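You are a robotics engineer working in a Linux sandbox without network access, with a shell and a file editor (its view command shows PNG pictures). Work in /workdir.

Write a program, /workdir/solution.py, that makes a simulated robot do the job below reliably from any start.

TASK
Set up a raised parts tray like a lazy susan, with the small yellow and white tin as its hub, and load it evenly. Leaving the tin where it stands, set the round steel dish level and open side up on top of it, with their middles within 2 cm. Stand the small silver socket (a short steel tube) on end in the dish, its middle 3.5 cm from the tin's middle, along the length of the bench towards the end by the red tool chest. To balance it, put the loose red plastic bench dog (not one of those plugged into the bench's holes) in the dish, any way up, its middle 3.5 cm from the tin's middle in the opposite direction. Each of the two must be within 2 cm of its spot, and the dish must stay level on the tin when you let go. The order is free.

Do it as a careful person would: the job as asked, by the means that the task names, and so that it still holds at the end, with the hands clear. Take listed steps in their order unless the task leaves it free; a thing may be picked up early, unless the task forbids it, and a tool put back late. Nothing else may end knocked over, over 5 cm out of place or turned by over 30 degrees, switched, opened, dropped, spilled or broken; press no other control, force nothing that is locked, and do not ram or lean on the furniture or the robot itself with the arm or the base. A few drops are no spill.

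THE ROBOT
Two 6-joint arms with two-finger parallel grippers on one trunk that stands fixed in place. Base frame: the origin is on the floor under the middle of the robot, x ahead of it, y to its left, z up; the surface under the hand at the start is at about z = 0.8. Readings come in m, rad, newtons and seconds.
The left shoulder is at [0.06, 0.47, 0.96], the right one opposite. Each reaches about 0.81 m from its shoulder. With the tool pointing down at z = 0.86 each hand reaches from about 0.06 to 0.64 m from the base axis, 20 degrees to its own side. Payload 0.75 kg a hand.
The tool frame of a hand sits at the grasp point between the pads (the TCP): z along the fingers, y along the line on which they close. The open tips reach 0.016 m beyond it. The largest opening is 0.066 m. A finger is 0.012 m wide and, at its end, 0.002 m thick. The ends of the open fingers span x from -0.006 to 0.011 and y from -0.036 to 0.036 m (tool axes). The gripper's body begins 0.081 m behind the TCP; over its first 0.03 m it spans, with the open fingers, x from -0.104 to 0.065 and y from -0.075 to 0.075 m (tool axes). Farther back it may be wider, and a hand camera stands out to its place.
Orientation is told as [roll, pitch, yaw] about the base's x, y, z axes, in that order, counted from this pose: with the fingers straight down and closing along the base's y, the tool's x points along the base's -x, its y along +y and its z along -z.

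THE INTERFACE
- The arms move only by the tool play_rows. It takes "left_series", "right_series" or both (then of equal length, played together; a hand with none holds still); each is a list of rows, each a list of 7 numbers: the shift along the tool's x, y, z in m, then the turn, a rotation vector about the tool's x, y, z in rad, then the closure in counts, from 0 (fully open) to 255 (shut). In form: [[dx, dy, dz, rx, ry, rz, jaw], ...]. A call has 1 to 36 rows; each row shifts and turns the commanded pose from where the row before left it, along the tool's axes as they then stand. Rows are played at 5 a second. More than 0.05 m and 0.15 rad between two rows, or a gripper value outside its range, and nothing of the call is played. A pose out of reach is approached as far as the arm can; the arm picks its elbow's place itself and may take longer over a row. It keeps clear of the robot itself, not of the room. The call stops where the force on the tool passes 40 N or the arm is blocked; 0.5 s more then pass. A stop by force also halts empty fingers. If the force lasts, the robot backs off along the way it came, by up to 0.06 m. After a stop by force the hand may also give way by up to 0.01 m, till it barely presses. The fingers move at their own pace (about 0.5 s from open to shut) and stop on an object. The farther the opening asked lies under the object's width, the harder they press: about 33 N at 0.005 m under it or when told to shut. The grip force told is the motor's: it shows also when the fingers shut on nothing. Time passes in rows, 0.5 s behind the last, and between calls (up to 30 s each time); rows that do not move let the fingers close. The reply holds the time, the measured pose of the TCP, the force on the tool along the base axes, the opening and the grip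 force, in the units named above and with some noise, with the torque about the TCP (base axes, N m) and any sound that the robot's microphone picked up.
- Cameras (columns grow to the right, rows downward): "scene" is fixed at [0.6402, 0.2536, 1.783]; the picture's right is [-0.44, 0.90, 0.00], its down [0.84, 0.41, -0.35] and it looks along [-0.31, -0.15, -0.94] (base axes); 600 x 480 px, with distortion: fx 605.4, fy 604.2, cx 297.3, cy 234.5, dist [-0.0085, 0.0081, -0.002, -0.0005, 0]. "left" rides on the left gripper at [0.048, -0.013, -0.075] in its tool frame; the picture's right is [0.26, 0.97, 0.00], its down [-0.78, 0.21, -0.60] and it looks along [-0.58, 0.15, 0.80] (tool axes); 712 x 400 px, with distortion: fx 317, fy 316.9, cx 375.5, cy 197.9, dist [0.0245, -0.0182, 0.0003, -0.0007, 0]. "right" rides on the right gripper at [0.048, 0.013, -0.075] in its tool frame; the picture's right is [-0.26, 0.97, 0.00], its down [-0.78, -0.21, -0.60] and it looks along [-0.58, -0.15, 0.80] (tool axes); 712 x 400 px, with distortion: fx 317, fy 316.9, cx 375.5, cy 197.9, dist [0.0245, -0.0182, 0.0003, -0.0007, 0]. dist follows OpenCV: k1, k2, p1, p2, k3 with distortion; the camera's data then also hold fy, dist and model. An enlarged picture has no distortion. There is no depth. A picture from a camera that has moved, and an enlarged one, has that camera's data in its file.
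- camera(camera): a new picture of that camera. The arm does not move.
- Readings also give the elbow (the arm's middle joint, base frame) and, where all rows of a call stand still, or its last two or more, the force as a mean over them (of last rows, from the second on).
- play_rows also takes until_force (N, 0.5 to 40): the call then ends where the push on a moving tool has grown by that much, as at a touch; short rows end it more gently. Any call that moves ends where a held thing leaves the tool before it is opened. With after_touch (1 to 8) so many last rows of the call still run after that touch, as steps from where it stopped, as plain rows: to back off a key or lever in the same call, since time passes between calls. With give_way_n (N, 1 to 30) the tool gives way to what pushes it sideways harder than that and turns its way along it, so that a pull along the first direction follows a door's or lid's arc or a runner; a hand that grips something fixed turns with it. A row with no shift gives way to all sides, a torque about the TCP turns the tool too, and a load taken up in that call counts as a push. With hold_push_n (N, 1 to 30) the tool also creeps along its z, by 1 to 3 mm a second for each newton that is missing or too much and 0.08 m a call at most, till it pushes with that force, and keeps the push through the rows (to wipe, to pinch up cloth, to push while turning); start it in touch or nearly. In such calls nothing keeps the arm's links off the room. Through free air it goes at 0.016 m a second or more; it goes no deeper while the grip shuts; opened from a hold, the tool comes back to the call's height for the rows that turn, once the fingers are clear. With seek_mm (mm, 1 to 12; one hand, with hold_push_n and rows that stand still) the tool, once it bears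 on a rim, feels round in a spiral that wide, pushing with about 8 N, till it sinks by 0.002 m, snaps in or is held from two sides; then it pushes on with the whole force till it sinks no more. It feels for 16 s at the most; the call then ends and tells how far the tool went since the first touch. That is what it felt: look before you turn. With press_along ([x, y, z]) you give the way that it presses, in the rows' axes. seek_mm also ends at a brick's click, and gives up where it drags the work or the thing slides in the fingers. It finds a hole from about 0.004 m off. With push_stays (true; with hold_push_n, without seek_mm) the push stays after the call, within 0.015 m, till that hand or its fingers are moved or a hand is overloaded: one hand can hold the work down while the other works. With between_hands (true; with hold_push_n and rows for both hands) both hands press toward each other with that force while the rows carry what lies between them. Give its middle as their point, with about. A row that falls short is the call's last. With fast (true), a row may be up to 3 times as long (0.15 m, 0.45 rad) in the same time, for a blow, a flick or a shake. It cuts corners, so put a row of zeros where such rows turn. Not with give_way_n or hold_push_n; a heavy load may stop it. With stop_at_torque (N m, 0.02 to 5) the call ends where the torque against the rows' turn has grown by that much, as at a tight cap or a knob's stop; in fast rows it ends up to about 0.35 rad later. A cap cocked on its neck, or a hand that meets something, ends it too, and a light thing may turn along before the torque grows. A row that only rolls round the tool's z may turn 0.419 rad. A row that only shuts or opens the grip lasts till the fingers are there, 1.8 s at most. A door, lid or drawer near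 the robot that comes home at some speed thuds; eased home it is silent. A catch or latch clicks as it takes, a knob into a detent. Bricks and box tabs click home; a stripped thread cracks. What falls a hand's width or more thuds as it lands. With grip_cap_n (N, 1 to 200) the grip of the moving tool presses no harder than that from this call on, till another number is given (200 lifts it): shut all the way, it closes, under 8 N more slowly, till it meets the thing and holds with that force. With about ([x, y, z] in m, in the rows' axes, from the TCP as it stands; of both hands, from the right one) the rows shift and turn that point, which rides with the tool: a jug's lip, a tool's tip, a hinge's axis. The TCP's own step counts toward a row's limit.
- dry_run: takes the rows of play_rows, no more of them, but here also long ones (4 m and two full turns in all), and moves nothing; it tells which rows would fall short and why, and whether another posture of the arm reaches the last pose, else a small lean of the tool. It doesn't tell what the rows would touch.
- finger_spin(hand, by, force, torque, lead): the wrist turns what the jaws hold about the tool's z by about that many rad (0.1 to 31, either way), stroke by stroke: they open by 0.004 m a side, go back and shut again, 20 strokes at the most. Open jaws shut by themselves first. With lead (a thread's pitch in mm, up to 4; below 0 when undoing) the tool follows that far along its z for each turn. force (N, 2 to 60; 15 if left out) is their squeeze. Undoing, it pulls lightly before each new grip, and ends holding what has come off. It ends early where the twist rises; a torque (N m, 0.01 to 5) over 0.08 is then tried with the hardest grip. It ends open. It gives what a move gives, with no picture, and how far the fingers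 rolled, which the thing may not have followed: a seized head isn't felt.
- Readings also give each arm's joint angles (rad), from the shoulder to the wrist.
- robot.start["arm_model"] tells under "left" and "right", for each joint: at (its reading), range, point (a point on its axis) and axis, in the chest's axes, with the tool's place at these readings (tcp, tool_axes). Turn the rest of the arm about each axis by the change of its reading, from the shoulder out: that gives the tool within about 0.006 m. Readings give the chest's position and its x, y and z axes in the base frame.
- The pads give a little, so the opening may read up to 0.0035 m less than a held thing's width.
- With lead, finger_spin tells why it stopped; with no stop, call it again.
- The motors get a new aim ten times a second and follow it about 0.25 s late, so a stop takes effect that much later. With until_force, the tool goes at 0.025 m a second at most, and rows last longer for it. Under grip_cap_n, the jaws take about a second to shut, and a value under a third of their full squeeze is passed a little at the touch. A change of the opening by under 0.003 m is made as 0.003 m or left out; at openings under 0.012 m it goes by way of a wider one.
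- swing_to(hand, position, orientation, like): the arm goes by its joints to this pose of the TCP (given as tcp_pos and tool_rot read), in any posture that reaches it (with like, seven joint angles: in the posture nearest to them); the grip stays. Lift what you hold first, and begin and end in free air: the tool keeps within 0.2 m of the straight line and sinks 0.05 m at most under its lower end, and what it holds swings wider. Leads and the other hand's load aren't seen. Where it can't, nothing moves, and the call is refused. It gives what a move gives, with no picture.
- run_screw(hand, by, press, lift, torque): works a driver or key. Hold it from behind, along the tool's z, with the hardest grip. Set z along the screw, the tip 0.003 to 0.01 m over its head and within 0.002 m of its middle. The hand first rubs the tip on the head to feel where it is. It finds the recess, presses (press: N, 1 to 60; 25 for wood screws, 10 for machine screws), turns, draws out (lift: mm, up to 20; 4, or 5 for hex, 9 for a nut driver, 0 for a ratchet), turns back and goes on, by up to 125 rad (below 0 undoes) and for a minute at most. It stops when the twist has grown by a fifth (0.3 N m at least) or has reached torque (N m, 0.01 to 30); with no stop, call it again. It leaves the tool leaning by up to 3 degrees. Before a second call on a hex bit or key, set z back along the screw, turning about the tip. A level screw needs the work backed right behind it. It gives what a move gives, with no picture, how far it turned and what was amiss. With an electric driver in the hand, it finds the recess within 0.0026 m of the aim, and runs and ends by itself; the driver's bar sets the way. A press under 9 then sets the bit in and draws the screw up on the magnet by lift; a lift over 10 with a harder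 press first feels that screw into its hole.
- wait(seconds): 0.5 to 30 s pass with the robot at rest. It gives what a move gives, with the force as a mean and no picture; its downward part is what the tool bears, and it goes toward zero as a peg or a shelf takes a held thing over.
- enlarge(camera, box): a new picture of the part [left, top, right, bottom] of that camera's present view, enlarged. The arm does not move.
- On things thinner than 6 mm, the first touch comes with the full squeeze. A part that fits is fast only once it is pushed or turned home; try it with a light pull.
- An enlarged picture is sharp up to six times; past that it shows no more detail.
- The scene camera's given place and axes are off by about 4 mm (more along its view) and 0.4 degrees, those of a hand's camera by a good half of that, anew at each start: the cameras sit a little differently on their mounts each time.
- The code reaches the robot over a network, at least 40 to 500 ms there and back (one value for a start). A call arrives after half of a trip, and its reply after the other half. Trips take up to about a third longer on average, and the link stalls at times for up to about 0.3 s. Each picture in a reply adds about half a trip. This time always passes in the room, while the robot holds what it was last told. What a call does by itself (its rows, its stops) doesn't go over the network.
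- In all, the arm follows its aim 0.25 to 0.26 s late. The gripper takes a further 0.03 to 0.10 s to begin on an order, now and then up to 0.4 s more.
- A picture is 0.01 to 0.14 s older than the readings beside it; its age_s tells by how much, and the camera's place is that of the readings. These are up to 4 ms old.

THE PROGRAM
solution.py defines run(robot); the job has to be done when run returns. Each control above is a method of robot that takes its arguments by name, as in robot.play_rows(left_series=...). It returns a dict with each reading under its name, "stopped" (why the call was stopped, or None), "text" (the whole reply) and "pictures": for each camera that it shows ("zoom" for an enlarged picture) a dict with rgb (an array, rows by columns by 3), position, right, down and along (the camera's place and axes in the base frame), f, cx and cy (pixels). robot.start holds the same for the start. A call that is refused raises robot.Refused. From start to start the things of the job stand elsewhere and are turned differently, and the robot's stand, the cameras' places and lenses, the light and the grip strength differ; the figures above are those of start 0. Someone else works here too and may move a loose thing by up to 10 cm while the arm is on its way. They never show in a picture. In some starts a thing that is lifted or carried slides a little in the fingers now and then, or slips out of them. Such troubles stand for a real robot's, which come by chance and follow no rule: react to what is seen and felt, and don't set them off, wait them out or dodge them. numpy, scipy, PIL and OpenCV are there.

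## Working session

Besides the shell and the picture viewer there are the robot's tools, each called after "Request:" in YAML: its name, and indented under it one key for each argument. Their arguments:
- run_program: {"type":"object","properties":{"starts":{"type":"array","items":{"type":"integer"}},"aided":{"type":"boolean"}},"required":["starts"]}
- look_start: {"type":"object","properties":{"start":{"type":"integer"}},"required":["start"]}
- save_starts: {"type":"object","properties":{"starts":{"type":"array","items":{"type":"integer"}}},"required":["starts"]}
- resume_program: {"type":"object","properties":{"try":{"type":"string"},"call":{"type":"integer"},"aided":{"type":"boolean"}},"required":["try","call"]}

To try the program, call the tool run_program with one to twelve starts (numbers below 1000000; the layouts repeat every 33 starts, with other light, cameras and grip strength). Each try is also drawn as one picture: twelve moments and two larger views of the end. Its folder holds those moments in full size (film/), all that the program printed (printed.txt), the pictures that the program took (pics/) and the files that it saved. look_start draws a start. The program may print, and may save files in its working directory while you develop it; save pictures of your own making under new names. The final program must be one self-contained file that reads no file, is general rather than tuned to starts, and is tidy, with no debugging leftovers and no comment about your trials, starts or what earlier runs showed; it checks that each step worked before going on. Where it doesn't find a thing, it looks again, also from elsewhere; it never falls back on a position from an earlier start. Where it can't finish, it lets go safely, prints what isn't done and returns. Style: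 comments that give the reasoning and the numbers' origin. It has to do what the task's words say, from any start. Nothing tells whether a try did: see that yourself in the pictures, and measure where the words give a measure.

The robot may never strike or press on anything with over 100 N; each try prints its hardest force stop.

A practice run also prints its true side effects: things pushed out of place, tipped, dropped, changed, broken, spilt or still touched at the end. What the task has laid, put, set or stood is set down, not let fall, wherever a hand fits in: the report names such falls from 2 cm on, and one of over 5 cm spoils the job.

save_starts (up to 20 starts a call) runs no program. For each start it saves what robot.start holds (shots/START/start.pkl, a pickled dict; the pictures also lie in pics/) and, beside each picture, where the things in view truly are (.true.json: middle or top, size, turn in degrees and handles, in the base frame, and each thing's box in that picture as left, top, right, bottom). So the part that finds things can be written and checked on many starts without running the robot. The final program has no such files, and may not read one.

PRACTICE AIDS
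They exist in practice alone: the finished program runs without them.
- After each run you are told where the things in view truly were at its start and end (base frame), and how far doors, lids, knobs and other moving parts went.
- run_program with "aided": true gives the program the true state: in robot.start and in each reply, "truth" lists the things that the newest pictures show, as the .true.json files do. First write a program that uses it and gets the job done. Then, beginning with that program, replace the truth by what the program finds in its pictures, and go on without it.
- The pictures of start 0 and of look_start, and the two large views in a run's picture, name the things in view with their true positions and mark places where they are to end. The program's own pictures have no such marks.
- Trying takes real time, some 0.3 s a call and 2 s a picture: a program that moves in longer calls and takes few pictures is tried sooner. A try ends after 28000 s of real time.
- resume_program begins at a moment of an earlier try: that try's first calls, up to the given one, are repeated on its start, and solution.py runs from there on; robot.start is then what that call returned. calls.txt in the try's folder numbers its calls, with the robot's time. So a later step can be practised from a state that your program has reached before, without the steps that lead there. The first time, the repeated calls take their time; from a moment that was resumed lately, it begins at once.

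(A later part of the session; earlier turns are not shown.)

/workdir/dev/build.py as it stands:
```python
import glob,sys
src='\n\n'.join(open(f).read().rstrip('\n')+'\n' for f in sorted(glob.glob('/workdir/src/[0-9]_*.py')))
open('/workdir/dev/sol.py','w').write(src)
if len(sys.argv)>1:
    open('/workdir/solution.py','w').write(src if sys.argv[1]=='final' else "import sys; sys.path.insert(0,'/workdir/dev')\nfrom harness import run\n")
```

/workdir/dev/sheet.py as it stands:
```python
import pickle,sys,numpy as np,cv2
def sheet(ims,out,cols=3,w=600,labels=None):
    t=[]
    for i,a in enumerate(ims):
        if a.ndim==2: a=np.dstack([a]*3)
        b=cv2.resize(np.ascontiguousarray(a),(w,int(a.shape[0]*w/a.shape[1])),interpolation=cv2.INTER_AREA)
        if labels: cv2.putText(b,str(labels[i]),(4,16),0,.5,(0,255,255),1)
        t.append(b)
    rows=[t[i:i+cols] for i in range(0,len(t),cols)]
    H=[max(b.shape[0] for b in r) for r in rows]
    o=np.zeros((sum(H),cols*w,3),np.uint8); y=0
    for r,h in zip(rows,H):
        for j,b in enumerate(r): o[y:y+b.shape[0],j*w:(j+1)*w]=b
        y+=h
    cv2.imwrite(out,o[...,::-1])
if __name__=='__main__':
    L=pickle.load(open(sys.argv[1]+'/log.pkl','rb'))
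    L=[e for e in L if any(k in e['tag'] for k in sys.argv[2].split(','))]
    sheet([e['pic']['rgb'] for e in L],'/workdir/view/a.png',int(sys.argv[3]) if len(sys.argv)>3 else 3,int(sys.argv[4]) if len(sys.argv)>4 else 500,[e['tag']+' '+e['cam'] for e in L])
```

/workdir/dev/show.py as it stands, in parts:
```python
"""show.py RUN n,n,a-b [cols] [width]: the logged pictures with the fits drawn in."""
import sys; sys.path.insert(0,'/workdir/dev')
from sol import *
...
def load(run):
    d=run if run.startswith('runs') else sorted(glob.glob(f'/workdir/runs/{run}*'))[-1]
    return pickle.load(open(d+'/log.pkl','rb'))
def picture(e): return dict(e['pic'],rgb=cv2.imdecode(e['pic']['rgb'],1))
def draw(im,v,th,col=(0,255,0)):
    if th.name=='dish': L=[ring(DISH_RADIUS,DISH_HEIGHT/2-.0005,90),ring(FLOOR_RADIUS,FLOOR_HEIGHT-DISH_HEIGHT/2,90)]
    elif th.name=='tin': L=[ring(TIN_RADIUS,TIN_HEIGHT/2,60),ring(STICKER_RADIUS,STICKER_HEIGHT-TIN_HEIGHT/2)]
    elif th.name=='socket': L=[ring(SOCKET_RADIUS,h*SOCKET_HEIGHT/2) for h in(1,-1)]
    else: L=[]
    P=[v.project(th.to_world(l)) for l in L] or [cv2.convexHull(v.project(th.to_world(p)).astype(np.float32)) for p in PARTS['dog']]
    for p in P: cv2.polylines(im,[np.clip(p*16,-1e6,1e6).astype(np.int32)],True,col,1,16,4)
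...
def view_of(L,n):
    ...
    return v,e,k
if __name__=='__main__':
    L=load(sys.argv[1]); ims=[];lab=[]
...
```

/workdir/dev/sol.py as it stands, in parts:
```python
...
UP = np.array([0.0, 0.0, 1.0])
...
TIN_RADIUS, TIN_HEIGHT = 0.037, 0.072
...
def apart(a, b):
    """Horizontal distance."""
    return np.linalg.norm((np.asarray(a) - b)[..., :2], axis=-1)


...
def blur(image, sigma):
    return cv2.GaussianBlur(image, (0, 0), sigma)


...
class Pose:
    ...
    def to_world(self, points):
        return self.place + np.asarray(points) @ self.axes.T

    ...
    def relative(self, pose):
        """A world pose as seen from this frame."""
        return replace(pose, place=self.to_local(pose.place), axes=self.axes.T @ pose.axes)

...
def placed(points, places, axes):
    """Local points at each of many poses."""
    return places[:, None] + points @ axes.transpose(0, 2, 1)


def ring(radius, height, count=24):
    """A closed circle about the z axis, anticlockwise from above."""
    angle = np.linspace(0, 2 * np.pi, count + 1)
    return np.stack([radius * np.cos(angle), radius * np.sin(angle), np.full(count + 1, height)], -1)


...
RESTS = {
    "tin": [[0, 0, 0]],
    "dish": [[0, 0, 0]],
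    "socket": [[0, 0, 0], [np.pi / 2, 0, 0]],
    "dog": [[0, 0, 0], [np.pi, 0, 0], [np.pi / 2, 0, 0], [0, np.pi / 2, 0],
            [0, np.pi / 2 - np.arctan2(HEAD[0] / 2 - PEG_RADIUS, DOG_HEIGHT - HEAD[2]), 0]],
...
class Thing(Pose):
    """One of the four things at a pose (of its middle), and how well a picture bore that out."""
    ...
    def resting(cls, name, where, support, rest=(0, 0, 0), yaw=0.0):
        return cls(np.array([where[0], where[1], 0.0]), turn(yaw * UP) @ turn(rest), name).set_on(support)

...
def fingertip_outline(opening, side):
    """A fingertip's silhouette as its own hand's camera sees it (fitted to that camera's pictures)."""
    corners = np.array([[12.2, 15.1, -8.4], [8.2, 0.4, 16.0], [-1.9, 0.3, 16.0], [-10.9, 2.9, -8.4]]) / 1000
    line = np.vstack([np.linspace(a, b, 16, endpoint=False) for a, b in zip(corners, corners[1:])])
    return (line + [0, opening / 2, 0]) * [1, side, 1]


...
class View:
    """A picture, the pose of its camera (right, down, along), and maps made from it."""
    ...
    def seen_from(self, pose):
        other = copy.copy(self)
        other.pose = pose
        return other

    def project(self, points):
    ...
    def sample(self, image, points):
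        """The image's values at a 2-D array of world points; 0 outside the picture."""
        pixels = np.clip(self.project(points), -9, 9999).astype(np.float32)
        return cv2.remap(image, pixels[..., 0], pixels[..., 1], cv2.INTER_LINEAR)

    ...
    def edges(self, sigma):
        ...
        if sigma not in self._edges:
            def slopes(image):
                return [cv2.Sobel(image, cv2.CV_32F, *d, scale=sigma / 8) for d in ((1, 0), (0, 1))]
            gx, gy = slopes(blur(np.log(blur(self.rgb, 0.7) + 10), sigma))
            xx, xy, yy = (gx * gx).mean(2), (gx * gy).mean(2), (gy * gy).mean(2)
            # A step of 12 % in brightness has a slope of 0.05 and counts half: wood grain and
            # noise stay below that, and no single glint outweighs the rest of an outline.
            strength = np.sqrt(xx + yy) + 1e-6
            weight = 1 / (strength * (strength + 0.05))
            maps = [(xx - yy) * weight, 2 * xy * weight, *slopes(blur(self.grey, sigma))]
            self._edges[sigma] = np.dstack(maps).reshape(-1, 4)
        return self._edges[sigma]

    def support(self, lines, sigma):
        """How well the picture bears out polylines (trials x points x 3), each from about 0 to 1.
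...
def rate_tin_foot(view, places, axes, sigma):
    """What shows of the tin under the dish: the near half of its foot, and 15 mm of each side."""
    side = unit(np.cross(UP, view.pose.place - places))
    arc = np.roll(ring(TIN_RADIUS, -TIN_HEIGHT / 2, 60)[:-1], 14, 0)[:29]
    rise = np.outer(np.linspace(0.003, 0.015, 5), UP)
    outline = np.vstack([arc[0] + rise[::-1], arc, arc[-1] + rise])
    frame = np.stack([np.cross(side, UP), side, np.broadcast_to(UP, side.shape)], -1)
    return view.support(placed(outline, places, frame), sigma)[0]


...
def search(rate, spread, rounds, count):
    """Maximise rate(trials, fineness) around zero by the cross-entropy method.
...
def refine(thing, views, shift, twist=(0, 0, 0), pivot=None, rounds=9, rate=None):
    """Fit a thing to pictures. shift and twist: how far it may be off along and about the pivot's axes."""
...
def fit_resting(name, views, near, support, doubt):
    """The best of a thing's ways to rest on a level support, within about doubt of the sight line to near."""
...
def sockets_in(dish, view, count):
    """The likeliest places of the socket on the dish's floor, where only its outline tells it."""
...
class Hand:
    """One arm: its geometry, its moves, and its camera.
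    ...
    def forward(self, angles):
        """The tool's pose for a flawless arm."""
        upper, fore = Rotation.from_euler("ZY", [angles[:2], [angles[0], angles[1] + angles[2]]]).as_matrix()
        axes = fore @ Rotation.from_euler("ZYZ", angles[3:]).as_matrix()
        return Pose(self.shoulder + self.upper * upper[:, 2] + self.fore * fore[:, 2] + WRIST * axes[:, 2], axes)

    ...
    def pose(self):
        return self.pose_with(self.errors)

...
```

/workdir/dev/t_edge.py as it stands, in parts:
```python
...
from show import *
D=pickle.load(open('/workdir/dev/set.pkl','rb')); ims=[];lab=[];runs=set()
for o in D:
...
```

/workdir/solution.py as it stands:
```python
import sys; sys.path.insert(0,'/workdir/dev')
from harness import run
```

View /workdir/view/a.png

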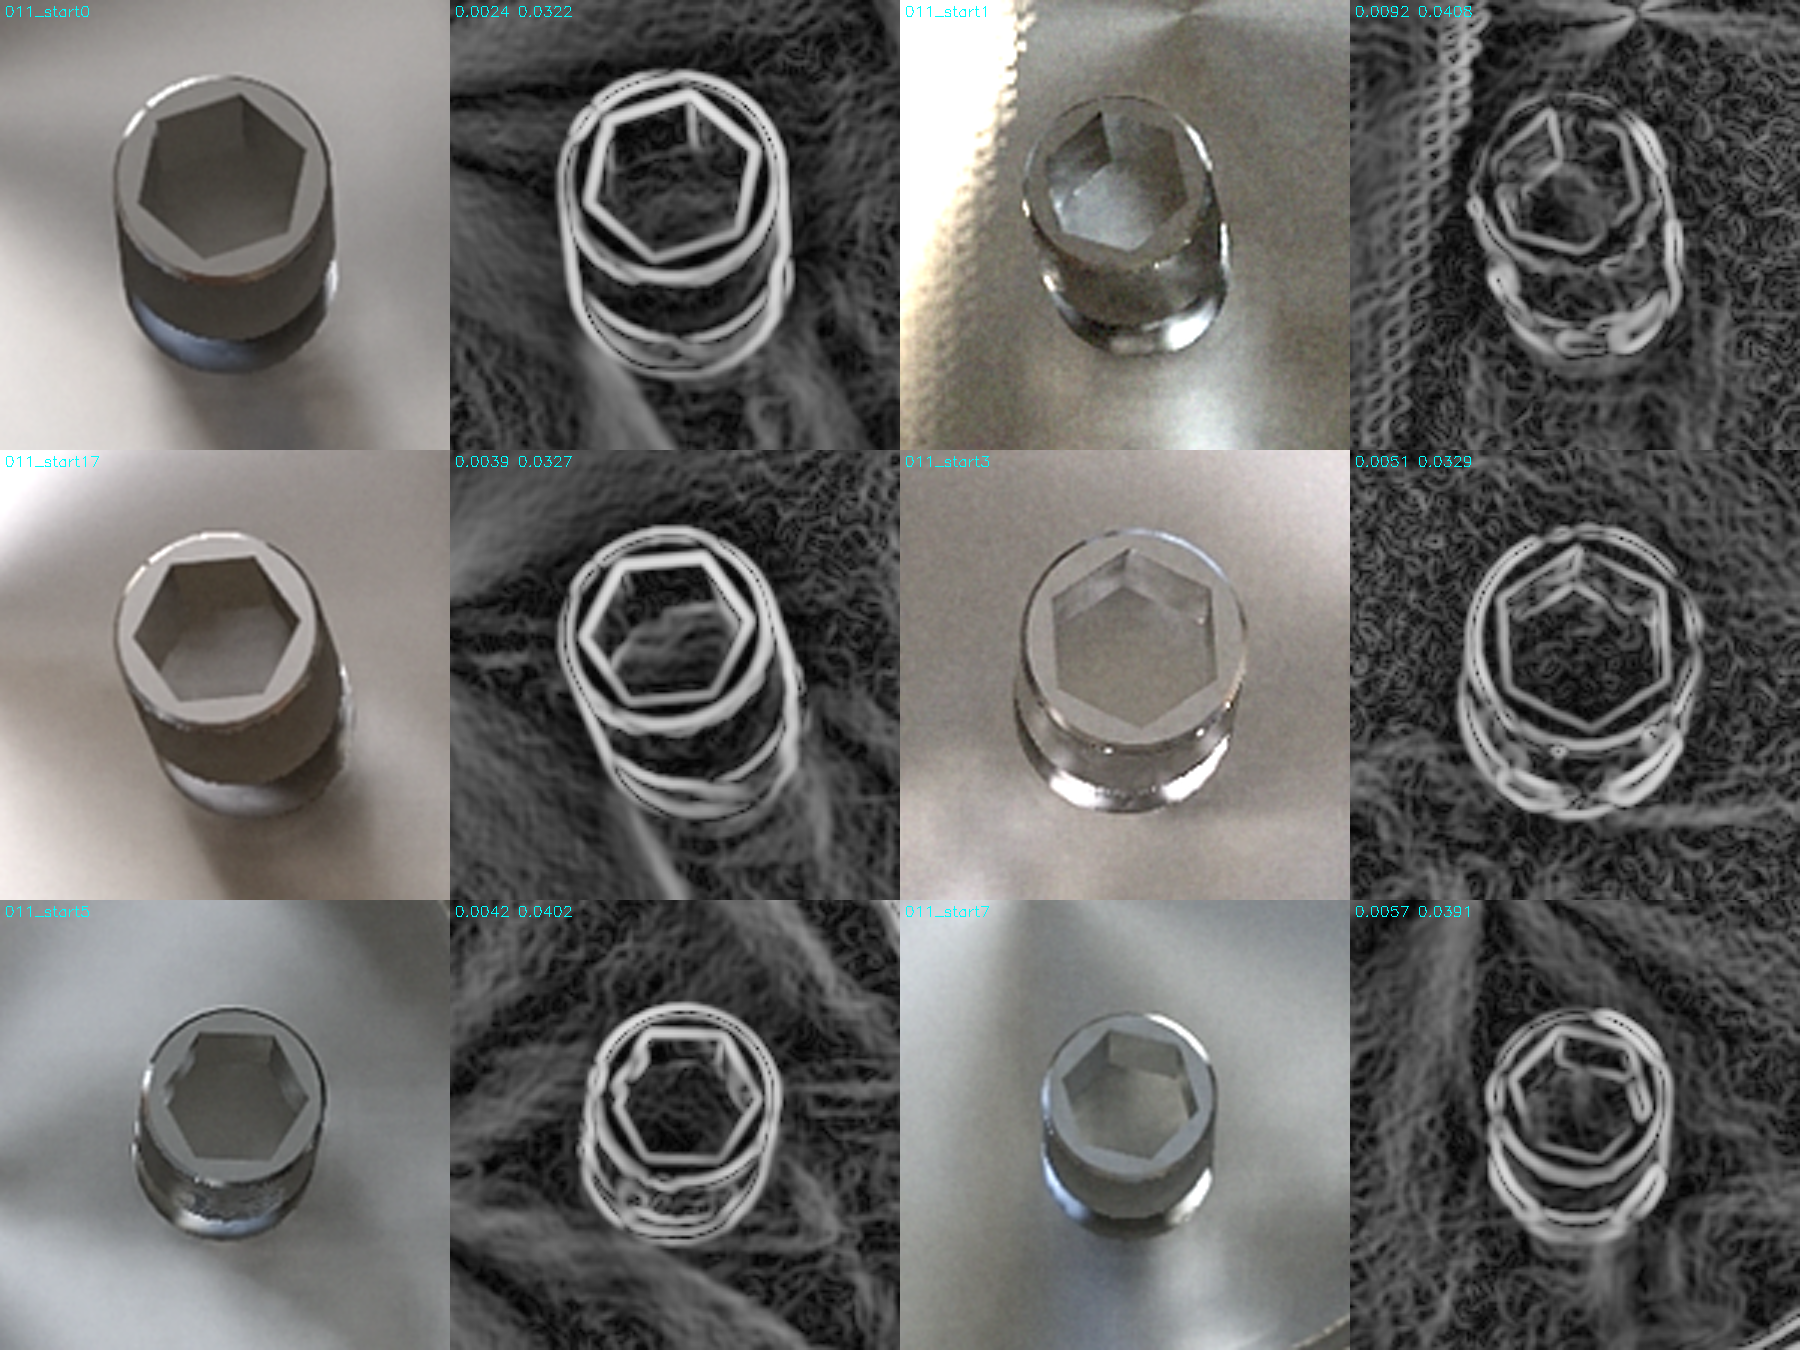

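```bash
cd /workdir && cat > dev/t_sock.py <<'E'
import sys; sys.path.insert(0,'/workdir/dev')
from show import *
import sol
np.set_printoptions(precision=2,suppress=True,linewidth=160)
D=pickle.load(open('/workdir/dev/set.pkl','rb'))
P=dict(h=.02,fine=.9,k=1.0,hexa=0)
def edges(self,sigma):
    sigma = float(2 ** (np.round(2 * np.log2(np.clip(sigma, 1, 8))) / 2))
    if sigma not in self._edges:
        def slopes(image,s): return [cv2.Sobel(image, cv2.CV_32F, *d, scale=s / 8) for d in ((1, 0), (0, 1))]
        gx, gy = slopes(np.log(blur(self.rgb, P['fine']) + 10),1)
        xx, xy, yy = (blur(m.mean(2),sigma*P['k']) for m in (gx*gx,gx*gy,gy*gy))
        weight=1/(xx+yy+P['h']**2)
        self._edges[sigma] = np.dstack([(xx - yy) * weight, 2 * xy * weight, *slopes(blur(self.grey, sigma),sigma)]).reshape(-1, 4)
    return self._edges[sigma]
old=View.edges
def test(tag):
    pos=[];neg=[];wr=[];err=[];cnt={}
    for o in D:
        T=o['T']
        if o['name']!='socket' or T['socket']['centre'][2]<.88: continue
        cnt[o['run']]=cnt.get(o['run'],0)+1
        if cnt[o['run']]>3: continue
        v=View(picture(o)); dish=Thing.resting('dish',T['dish']['place'],.872); p=T['socket']['place']
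        s=refine(Thing.resting('socket',p+[.002,.002,0],.886),[v],(.005,.005,0)); pos.append(s.fit); err.append(apart(s.place,p)*1e3)
        R=RESTS['socket']; RESTS['socket']=R[1:]; wr.append(fit_resting('socket',[v],p,.886,.005).fit); RESTS['socket']=R
        neg.append(max([fit_resting('socket',[v],c,.886,.003).fit for c in sockets_in(dish,v,4) if apart(c,p)>.02]+[0]))
    print(tag); 
    for a,b in(('pos',pos),('lying',wr),('else',neg),('err',err)): print(f'  {a:6}',np.array(b))
if __name__=='__main__':
    test('old')
    View.edges=edges
    for h,k in((.02,.7),(.012,.7),(.03,.7)):
        P.update(h=h,k=k); test(str(P))
E
time python dev/t_sock.py
```

```text
old
  pos    [0.6  0.62 0.37 0.45 0.39 0.61 0.6  0.41 0.43 0.58 0.55 0.59 0.59 0.41 0.5 ]
  lying  [0.33 0.35 0.31 0.26 0.34 0.32 0.3  0.36 0.37 0.26 0.28 0.26 0.33 0.36 0.32]
  else   [0.34 0.48 0.46 0.42 0.47 0.6  0.6  0.44 0.45 0.37 0.26 0.35 0.47 0.36 0.46]
  err    [0.07 0.15 0.34 0.42 0.11 0.9  0.67 0.75 0.8  0.35 0.69 0.75 1.24 1.01 0.97]
{'h': 0.02, 'fine': 0.9, 'k': 0.7, 'hexa': 0}
  pos    [0.88 0.88 0.59 0.68 0.6  0.86 0.83 0.72 0.75 0.82 0.82 0.83 0.87 0.72 0.75]
  lying  [0.42 0.4  0.41 0.3  0.42 0.41 0.42 0.33 0.45 0.37 0.37 0.36 0.36 0.36 0.38]
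  else   [0.44 0.58 0.55 0.45 0.55 0.42 0.83 0.53 0.55 0.55 0.39 0.5  0.56 0.4  0.63]
  err    [0.17 0.16 0.48 0.04 0.28 0.5  0.58 0.58 0.36 0.67 0.65 0.79 1.06 0.88 0.92]
{'h': 0.012, 'fine': 0.9, 'k': 0.7, 'hexa': 0}
  pos    [0.89 0.89 0.63 0.71 0.64 0.88 0.84 0.75 0.78 0.85 0.84 0.85 0.89 0.76 0.78]
  lying  [0.45 0.42 0.43 0.31 0.43 0.48 0.44 0.47 0.46 0.37 0.39 0.39 0.43 0.44 0.45]
  else   [0.45 0.62 0.62 0.48 0.62 0.45 0.85 0.58 0.6  0.61 0.35 0.5  0.61 0.43 0.66]
  err    [0.28 0.17 0.48 0.04 0.19 0.44 0.58 0.58 0.56 0.68 0.76 0.79 1.07 1.18 0.92]
{'h': 0.03, 'fine': 0.9, 'k': 0.7, 'hexa': 0}
  pos    [0.85 0.86 0.54 0.64 0.55 0.84 0.81 0.67 0.71 0.77 0.8  0.81 0.85 0.68 0.72]
  lying  [0.42 0.44 0.37 0.28 0.39 0.39 0.39 0.29 0.42 0.31 0.34 0.34 0.35 0.33 0.33]
  else   [0.85 0.55 0.48 0.43 0.49 0.4  0.46 0.49 0.52 0.47 0.36 0.47 0.51 0.37 0.6 ]
  err    [0.17 0.05 0.2  0.04 0.28 0.51 0.58 0.53 0.36 0.71 0.65 0.79 0.76 0.89 0.92]
real	1m26.984s
user	1m26.313s
sys	0m0.470s
```

```bash
cd /workdir && cat > dev/t_all.py <<'E'
import sys; sys.path.insert(0,'/workdir/dev')
from t_sock import *
rng=np.random.default_rng(1)
def test2(tag):
    print(tag)
    for name in('dish','tin','socket'):
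        f=[];e=[];cnt={}
        for o in D:
            T=o['T']
            if o['name']!=name or T[name]['tilt']>3 or (name=='socket' and T[name]['centre'][2]>.88) or (name=='tin' and T['dish']['centre'][2]>.85): continue
            key=(o['run'],T[name]['centre'][2]>.86); cnt[key]=cnt.get(key,0)+1
            if cnt[key]>2: continue
            v=View(picture(o)); p=T[name]['place']
            s=fit_resting(name,[v],p+[.005,-.004,0],T[name]['foot_top_z'][0],.005); f.append(s.fit); e.append(apart(s.place,p)*1e3)
        print(' ',name,np.array(f)); print('   err',np.array(e).round(1))
test2('old')
View.edges=edges
for h,k in((.02,.7),(.03,.5)):
    P.update(h=h,k=k); test2(str(P))
E
time python dev/t_all.py
```

```text
old
  dish [0.62 0.42 0.52 0.52 0.53 0.4  0.42 0.48 0.65 0.56 0.59 0.49 0.61 0.33 0.49 0.49 0.65 0.53 0.55 0.51 0.65 0.57 0.54 0.55]
   err [0.4 0.8 1.9 2.  2.1 1.6 0.7 1.4 1.7 2.7 0.3 1.2 1.  1.3 1.6 1.3 1.  0.8 1.  0.3 1.1 0.9 0.5 0.7]
  tin [0.69 0.62 0.65 0.72 0.69 0.69 0.68 0.64 0.63]
   err [0.  0.  0.3 0.  0.  0.1 0.1 0.  0. ]
  socket [0.88 0.81 0.68 0.87 0.89 0.89 0.94 0.99 0.87 0.88]
   err [1.  1.2 0.9 1.3 2.2 2.2 1.1 0.8 1.1 1. ]
{'h': 0.02, 'fine': 0.9, 'k': 0.7, 'hexa': 0}
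  dish [0.85 0.61 0.71 0.71 0.74 0.58 0.56 0.6  0.86 0.73 0.77 0.66 0.82 0.42 0.64 0.64 0.81 0.66 0.67 0.66 0.84 0.71 0.7  0.72]
   err [0.4 0.9 1.9 1.9 2.4 1.4 0.9 1.5 1.7 2.8 0.4 1.  0.9 1.3 1.5 0.9 1.1 1.  1.1 0.6 1.1 0.9 0.8 0.7]
  tin [0.84 0.75 0.76 0.85 0.83 0.83 0.82 0.78 0.77]
   err [0.  0.2 0.4 0.1 0.  0.  0.2 0.  0.1]
  socket [1.06 0.98 0.9  1.05 1.04 1.06 1.12 1.17 1.1  1.1 ]
   err [1.  1.3 0.5 1.4 2.4 2.  1.  0.8 1.3 1. ]
{'h': 0.03, 'fine': 0.9, 'k': 0.5, 'hexa': 0}
  dish [0.79 0.58 0.66 0.65 0.7  0.56 0.54 0.59 0.81 0.7  0.73 0.63 0.78 0.41 0.61 0.61 0.78 0.64 0.66 0.64 0.79 0.68 0.67 0.69]
   err [0.4 0.8 1.9 1.4 2.4 1.2 0.5 1.5 1.7 2.7 0.4 1.2 0.9 1.3 1.5 0.9 1.1 0.9 1.  0.7 1.1 1.  0.9 0.7]
  tin [0.81 0.74 0.75 0.82 0.82 0.82 0.8  0.75 0.75]
   err [0.  0.  0.3 0.1 0.1 0.1 0.1 0.1 0.2]
  socket [1.03 0.96 0.87 1.02 1.02 1.04 1.11 1.16 1.07 1.08]
   err [1.  1.2 0.7 1.3 2.4 2.  1.  0.8 1.3 1. ]
real	0m33.299s
user	0m32.562s
sys	0m0.681s
```

```bash
cd /workdir && python - <<'E'
import sys; sys.path.insert(0,'/workdir/dev')
from show import *
import re
ims=[];lab=[]
for run in ('011_start0','011_start1','011_start3','011_start5','011_start7','011_start17'):
    L=load('runs/'+run); lines=[l for l in open(f'runs/{run}/trace.txt') if 'TIN moved' in l][:1]
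    for l in lines:
        n=int(re.search(r' p(\d+)\]',l).group(1)); v,e,k=view_of(L,n)
        f=max([f for f in L if f['kind']=='fit' and f['n']==n],key=lambda f:f['fit']); th=Thing(f['place'],f['axes'],'tin')
        c=v.project(th.place-UP*.02); Z=4; R=70
        M=np.array([[Z,0,-(c[0]-R)*Z],[0,Z,-(c[1]-R)*Z]])
        im=cv2.warpAffine(np.uint8(255*(v.rgb/255)**.7),M,(2*R*Z,2*R*Z),flags=cv2.INTER_CUBIC)
        p=(v.project(th.to_world(ring(TIN_RADIUS,-TIN_HEIGHT/2,40)))-(c-R))*Z
        for q in p: cv2.circle(im,tuple(q.astype(int)),1,(0,255,0),-1)
        ims.append(im); lab.append(run[4:]+l.split('err')[1].strip()+f" {k['located']}")
sheet(ims,'/workdir/view/a.png',3,560,lab)
E
```

```text
(no output)
```

View /workdir/view/a.png

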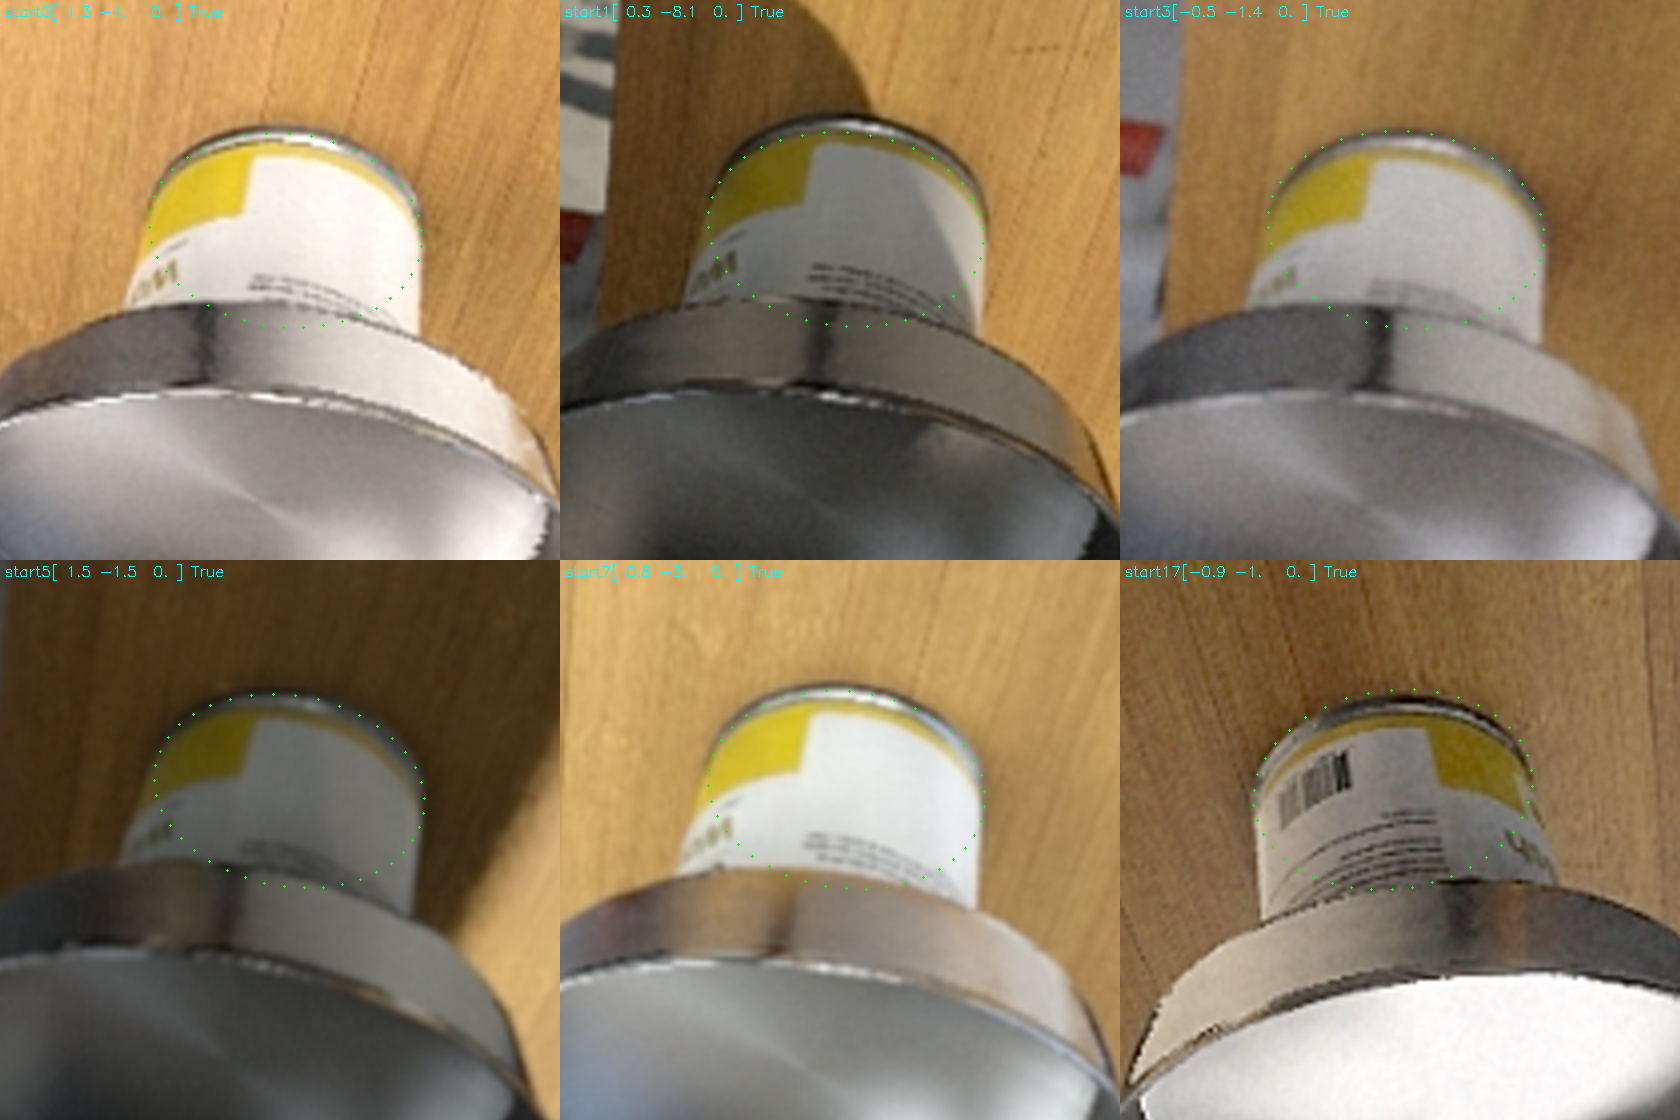

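```bash
cd /workdir && python - <<'E'
import re
s=open('src/2_vision.py').read()
old=s[s.index("            def slopes(image):"):s.index("        return self._edges[sigma]")]
new='''            def slopes(image):
                return [cv2.Sobel(image, cv2.CV_32F, *d, scale=1 / 8) for d in ((1, 0), (0, 1))]
            # Slopes are squared before they are smoothed, which keeps thin lines: steel on steel shows little else.
            gx, gy = slopes(np.log(blur(self.rgb, 0.9) + 10))
            xx, xy, yy = (blur(product.mean(2), 0.7 * sigma) for product in (gx * gx, gx * gy, gy * gy))
            # A step of 6 % in brightness has a slope of 0.02 and counts half: the camera's noise
            # stays below that, and no single glint outweighs the rest of an outline.
            energy = xx + yy + 0.02 ** 2
            maps = [(xx - yy) / energy, 2 * xy / energy, *slopes(sigma * blur(self.grey, sigma))]
            self._edges[sigma] = np.dstack(maps).reshape(-1, 4)
'''
s=s.replace(old,new)
s=s.replace("    return view.support(placed(outline, places, frame), sigma)[0]\n","    return np.mean(view.support(placed(outline, places, frame), sigma), 0)\n")
open('src/2_vision.py','w').write(s)
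E
python dev/build.py; cat > dev/t_tin.py <<'E'
import sys; sys.path.insert(0,'/workdir/dev')
from show import *
import re
np.set_printoptions(precision=1,suppress=True,linewidth=160)
for d in sorted(glob.glob('/workdir/runs/'+sys.argv[1]+'*')):
    L=load('runs/'+d.split('/')[-1]); o=d[-8:]
    for l in [l for l in open(d+'/trace.txt') if 'TIN moved' in l][:4]:
        n=int(re.search(r' p(\d+)\]',l).group(1)); v,e,k=view_of(L,n)
        f=max([f for f in L if f['kind']=='fit' and f['n']==n],key=lambda f:f['fit'])
        true=f['place']-np.array(l.split('err')[1].strip(' []\n').split(),float)/1e3
        t=refine(Thing(true+[.008,-.008,0],np.eye(3),'tin'),[v],(.01,.01,0),rate=rate_tin_foot)
        o+=f" | {t.fit:.2f} {(t.place-true)[:2]*1e3} {k['located']}"
    print(o)
for i in range(20):
    s=pickle.load(open(f'shots/{i}/start.pkl','rb'))
    class F: start=s
    o=''
    for side in('left','right'):
        h=Hand(F,side,None); view=View(s['pictures'][side]); view.pose=h.forward(h.joints).relative(view.pose)
        tips=[fingertip_outline(h.opening,f) for f in(1,-1)]
        fit=np.mean([view.seen_from(h.mount).support(t[None],1)[0] for t in tips])
        o+=f"  {(view.pose.place-h.mount.place)*1e3} {fit:.2f}"
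    print(i,o)
E
python dev/t_tin.py 011; cp dev/sol.py /tmp/new.py; cp runs/011_start0/sol_used.txt dev/sol.py; python dev/t_tin.py 999; python dev/build.py
```

```text
1_start0 | 0.70 [ 0.7 -2.1] True
1_start1 | 0.70 [  0.5 -12.2] True | 0.60 [ -0.5 -12.8] True | 0.65 [ 0.7 11.4] True | 0.67 [ 1.5 10.5] True
_start17 | 0.62 [-0.1  1.1] True
1_start3 | 0.70 [-0.3 -1.7] True | 0.66 [  6.9 -20.7] True
1_start5 | 0.74 [ 1.3 -0.1] True
1_start7 | 0.74 [-0.  -0.6] True
0   [-0.5 -2.   3.8] 0.95  [ 1.6 -2.3 -3.2] 0.97
1   [-2.2  1.2  0.8] 0.93  [-0.1 -2.3 -0. ] 0.97
2   [-1.1  1.3  5.7] 0.96  [-2.2 -0.7  1.2] 0.97
3   [-0.1 -1.2  1. ] 0.97  [ 3.2 -3.2 -4.7] 0.95
4   [ 0.1 -0.5  0.3] 0.92  [ 3.7 -1.  -3.3] 0.94
5   [ 0.2 -0.8  1.7] 0.91  [ 0.6 -2.9  0.1] 0.97
6   [ 0.1 -1.8 -1.3] 0.96  [-3.   0.2  1.2] 0.98
7   [ 0.1 -2.7 -0.4] 0.98  [ 1.2  1.4 -1.2] 0.95
8   [-1.2 -0.   2.3] 0.94  [-0.9  0.6 -0.2] 0.97
9   [ 3.8 -1.2  0.7] 0.97  [ 1.5 -0.6  0.6] 0.97
10   [ 2.1 -0.5  2.8] 0.97  [-0.4  3.7 -0.7] 0.96
11   [ 1.3  1.3 -0.9] 0.89  [-5.6 -1.3  4.9] 0.98
12   [-1.5  0.4  2.3] 0.96  [ 2.1 -0.2 -0.8] 0.97
13   [-2.1  1.2  2.8] 0.90  [-2.9 -0.6 -2. ] 0.94
14   [-0.3 -0.   4.5] 0.90  [ 2.6 -2.   0.8] 0.95
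15   [ 0.1 -0.5 -2.5] 0.97  [ 2.8  2.3 -3.8] 0.94
16   [ 1.  -2.2 -3.2] 0.94  [-2.6 -3.8 -0.2] 0.97
17   [ 0.1 -0.1  0.9] 0.93  [-0.6  1.8 -2. ] 0.94
18   [-1.2  2.   1.5] 0.96  [-1.4  1.2 -1. ] 0.96
19   [-3.6 -2.5  5.5] 0.94  [ 2.7  0.9 -4.9] 0.97
0   [-0.5 -1.9  4.2] 0.78  [ 1.7 -2.3 -3.2] 0.80
1   [-2.2  1.4  1.4] 0.84  [-0.  -2.3  0.1] 0.88
2   [-1.1  1.3  5.7] 0.79  [-2.  -0.9  1.4] 0.79
3   [-0.1 -1.2  1. ] 0.81  [ 3.3 -3.3 -4.1] 0.77
4   [ 0.4 -0.6  0.6] 0.72  [ 3.5 -0.9 -2.7] 0.75
5   [ 0.3 -0.8  1.6] 0.74  [ 0.8 -2.9  0.1] 0.89
6   [ 0.1 -1.8 -0.9] 0.82  [-3.   0.   1.5] 0.84
7   [ 0.1 -2.6  0.1] 0.83  [ 1.3  1.2 -1.2] 0.80
8   [-1.3  0.1  2.6] 0.79  [-0.9  0.5  0.5] 0.83
9   [ 4.  -1.1  0.4] 0.84  [ 1.6 -0.7  1.1] 0.82
10   [ 2.2 -0.5  3. ] 0.81  [-0.3  3.5 -1.2] 0.83
11   [1.3 1.3 0.2] 0.74  [-5.5 -1.4  4.3] 0.90
12   [-1.3  0.5  2.1] 0.80  [ 2.  -0.4 -0.3] 0.82
13   [-2.1  1.2  2.9] 0.70  [-3.  -0.7 -1.9] 0.78
14   [-0.3  0.1  4.8] 0.72  [ 2.6 -2.2  1.4] 0.77
15   [ 0.2 -0.5 -2.3] 0.81  [ 2.8  2.3 -3.7] 0.79
16   [ 1.2 -2.  -3.1] 0.82  [-2.5 -3.8 -0. ] 0.88
17   [-0.  -0.2  1.1] 0.76  [-0.7  1.8 -0.9] 0.80
18   [-1.2  2.1  1.9] 0.78  [-1.4  1.2 -1. ] 0.82
19   [-3.2 -2.4  5.2] 0.78  [ 2.7  0.8 -4.9] 0.81
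```

```bash
cd /workdir && cat > dev/t_dog.py <<'E'
import sys; sys.path.insert(0,'/workdir/dev')
from show import *
D=pickle.load(open('/workdir/dev/set.pkl','rb')); ims=[];lab=[];cnt={}
for o in D:
    T=o['T']; t=T.get('dog')
    if o['name']!='dog' or not (t['centre'][2]>.85 or t['tilt']>5): continue
    key=(o['run'],t['tilt']//20,t['centre'][2]>.85); cnt[key]=cnt.get(key,0)+1
    if cnt[key]>1 or (len(sys.argv)>1 and o['run'][:3]<sys.argv[1]): continue
    v=View(picture(o)); s=fit_resting('dog',[v],t['place']+[.003,-.003,0],t['foot_top_z'][0],.005)
    im=np.uint8(v.rgb); draw(im,v,s); c=v.project(t['place']).astype(int); w=np.s_[max(0,c[1]-150):c[1]+150,max(0,c[0]-150):c[0]+150]
    ims+=[im[w],np.uint8(255*v.red[w])[...,None].repeat(3,2)]; lab+=[f"{o['run']} {o['n']} {s.fit:.2f}",f"err {apart(s.place,t['place'])*1e3:.1f} tilt {t['tilt']} {np.degrees(np.arccos(s.axes[2,2])):.0f}"]
sheet(ims,'/workdir/view/a.png',6,300,lab)
E
python dev/t_dog.py
```

```text
(no output)
```

View /workdir/view/a.png

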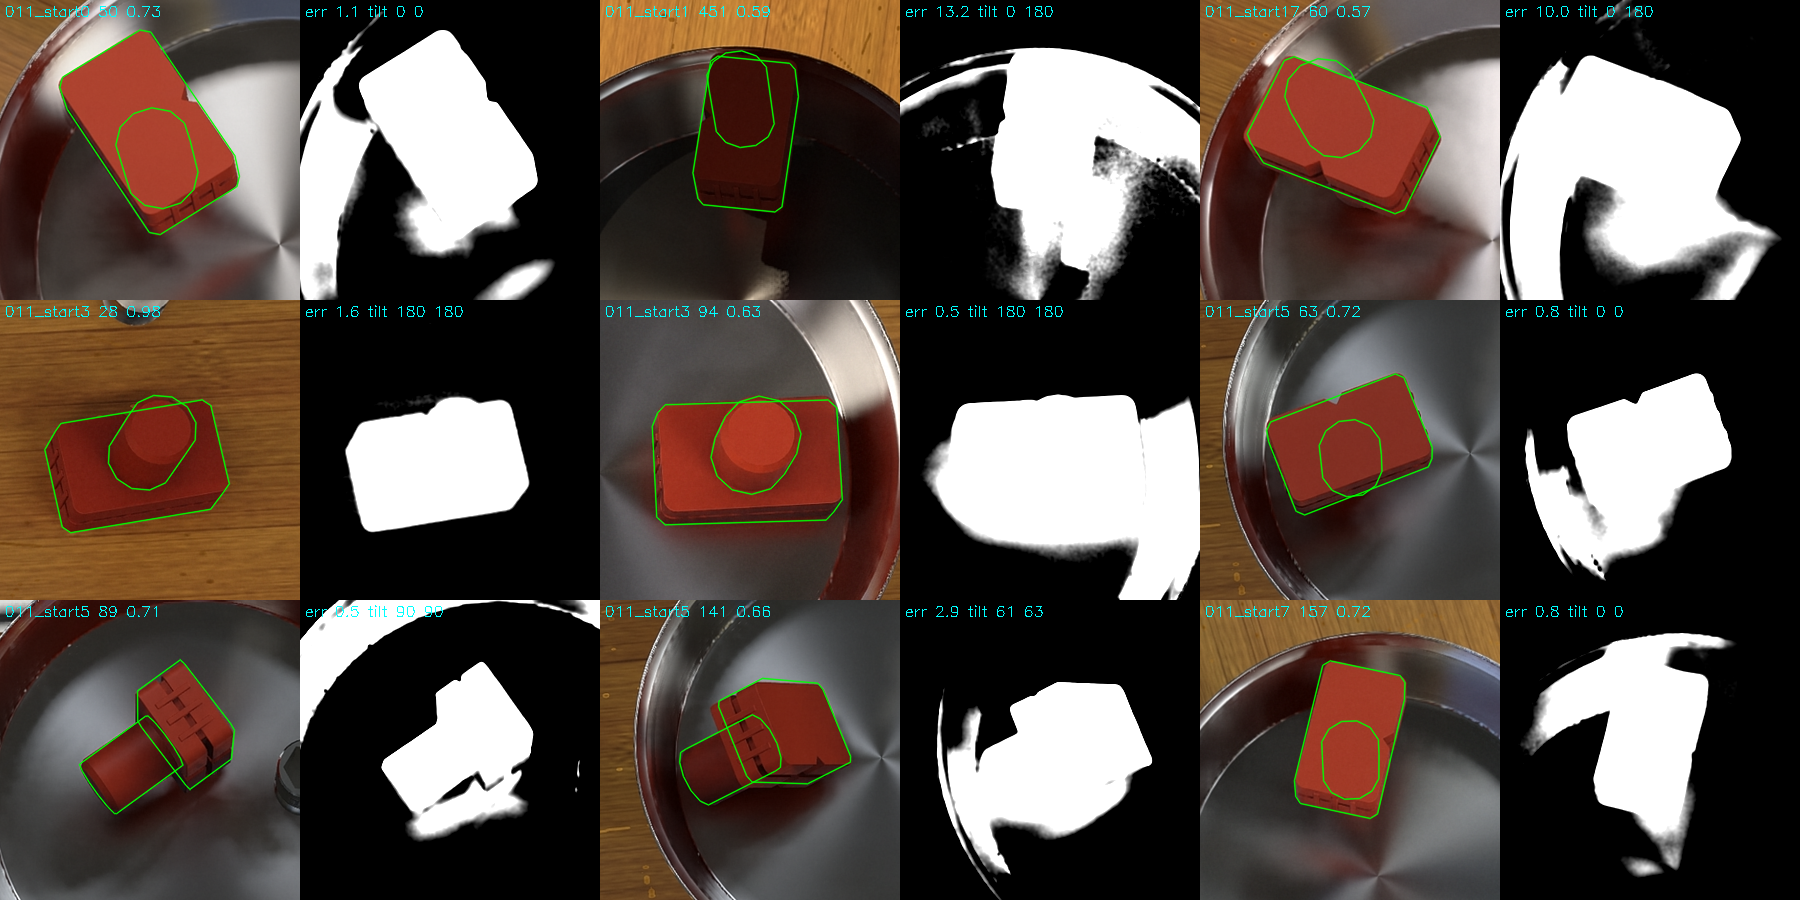

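```bash
cd /workdir && python - <<'E'
import sys; sys.path.insert(0,'/workdir/dev')
from show import *
import re
ims=[];lab=[]
for d in sorted(glob.glob('/workdir/runs/011*')):
    L=load('runs/'+d.split('/')[-1])
    for l in [l for l in open(d+'/trace.txt') if 'TIN moved' in l][:2]:
        n=int(re.search(r' p(\d+)\]',l).group(1)); v,e,k=view_of(L,n)
        f=max([f for f in L if f['kind']=='fit' and f['n']==n],key=lambda f:f['fit'])
        true=f['place']-np.array(l.split('err')[1].strip(' []\n').split(),float)/1e3
        a0=np.arctan2(*(v.pose.place-true)[[1,0]]); a=a0+np.linspace(-1.3,1.3,400); z=np.arange(.03,-.01,-.0001)
        P=np.dstack([true[0]+.0365*np.cos(a)+0*z[:,None],true[1]+.0365*np.sin(a)+0*z[:,None],.8+z[:,None]+0*a])
        im=np.uint8(255*(v.sample(v.rgb,P)/255)**.6)
        for h in range(0,400,50): im[h,:30]=(0,255,0)
        im[300,:]=(0,255,0)
        ims.append(im); lab.append(d[-7:]+f' {n}')
sheet(ims,'/workdir/view/a.png',4,400,lab)
E
```

```text
(no output)
```

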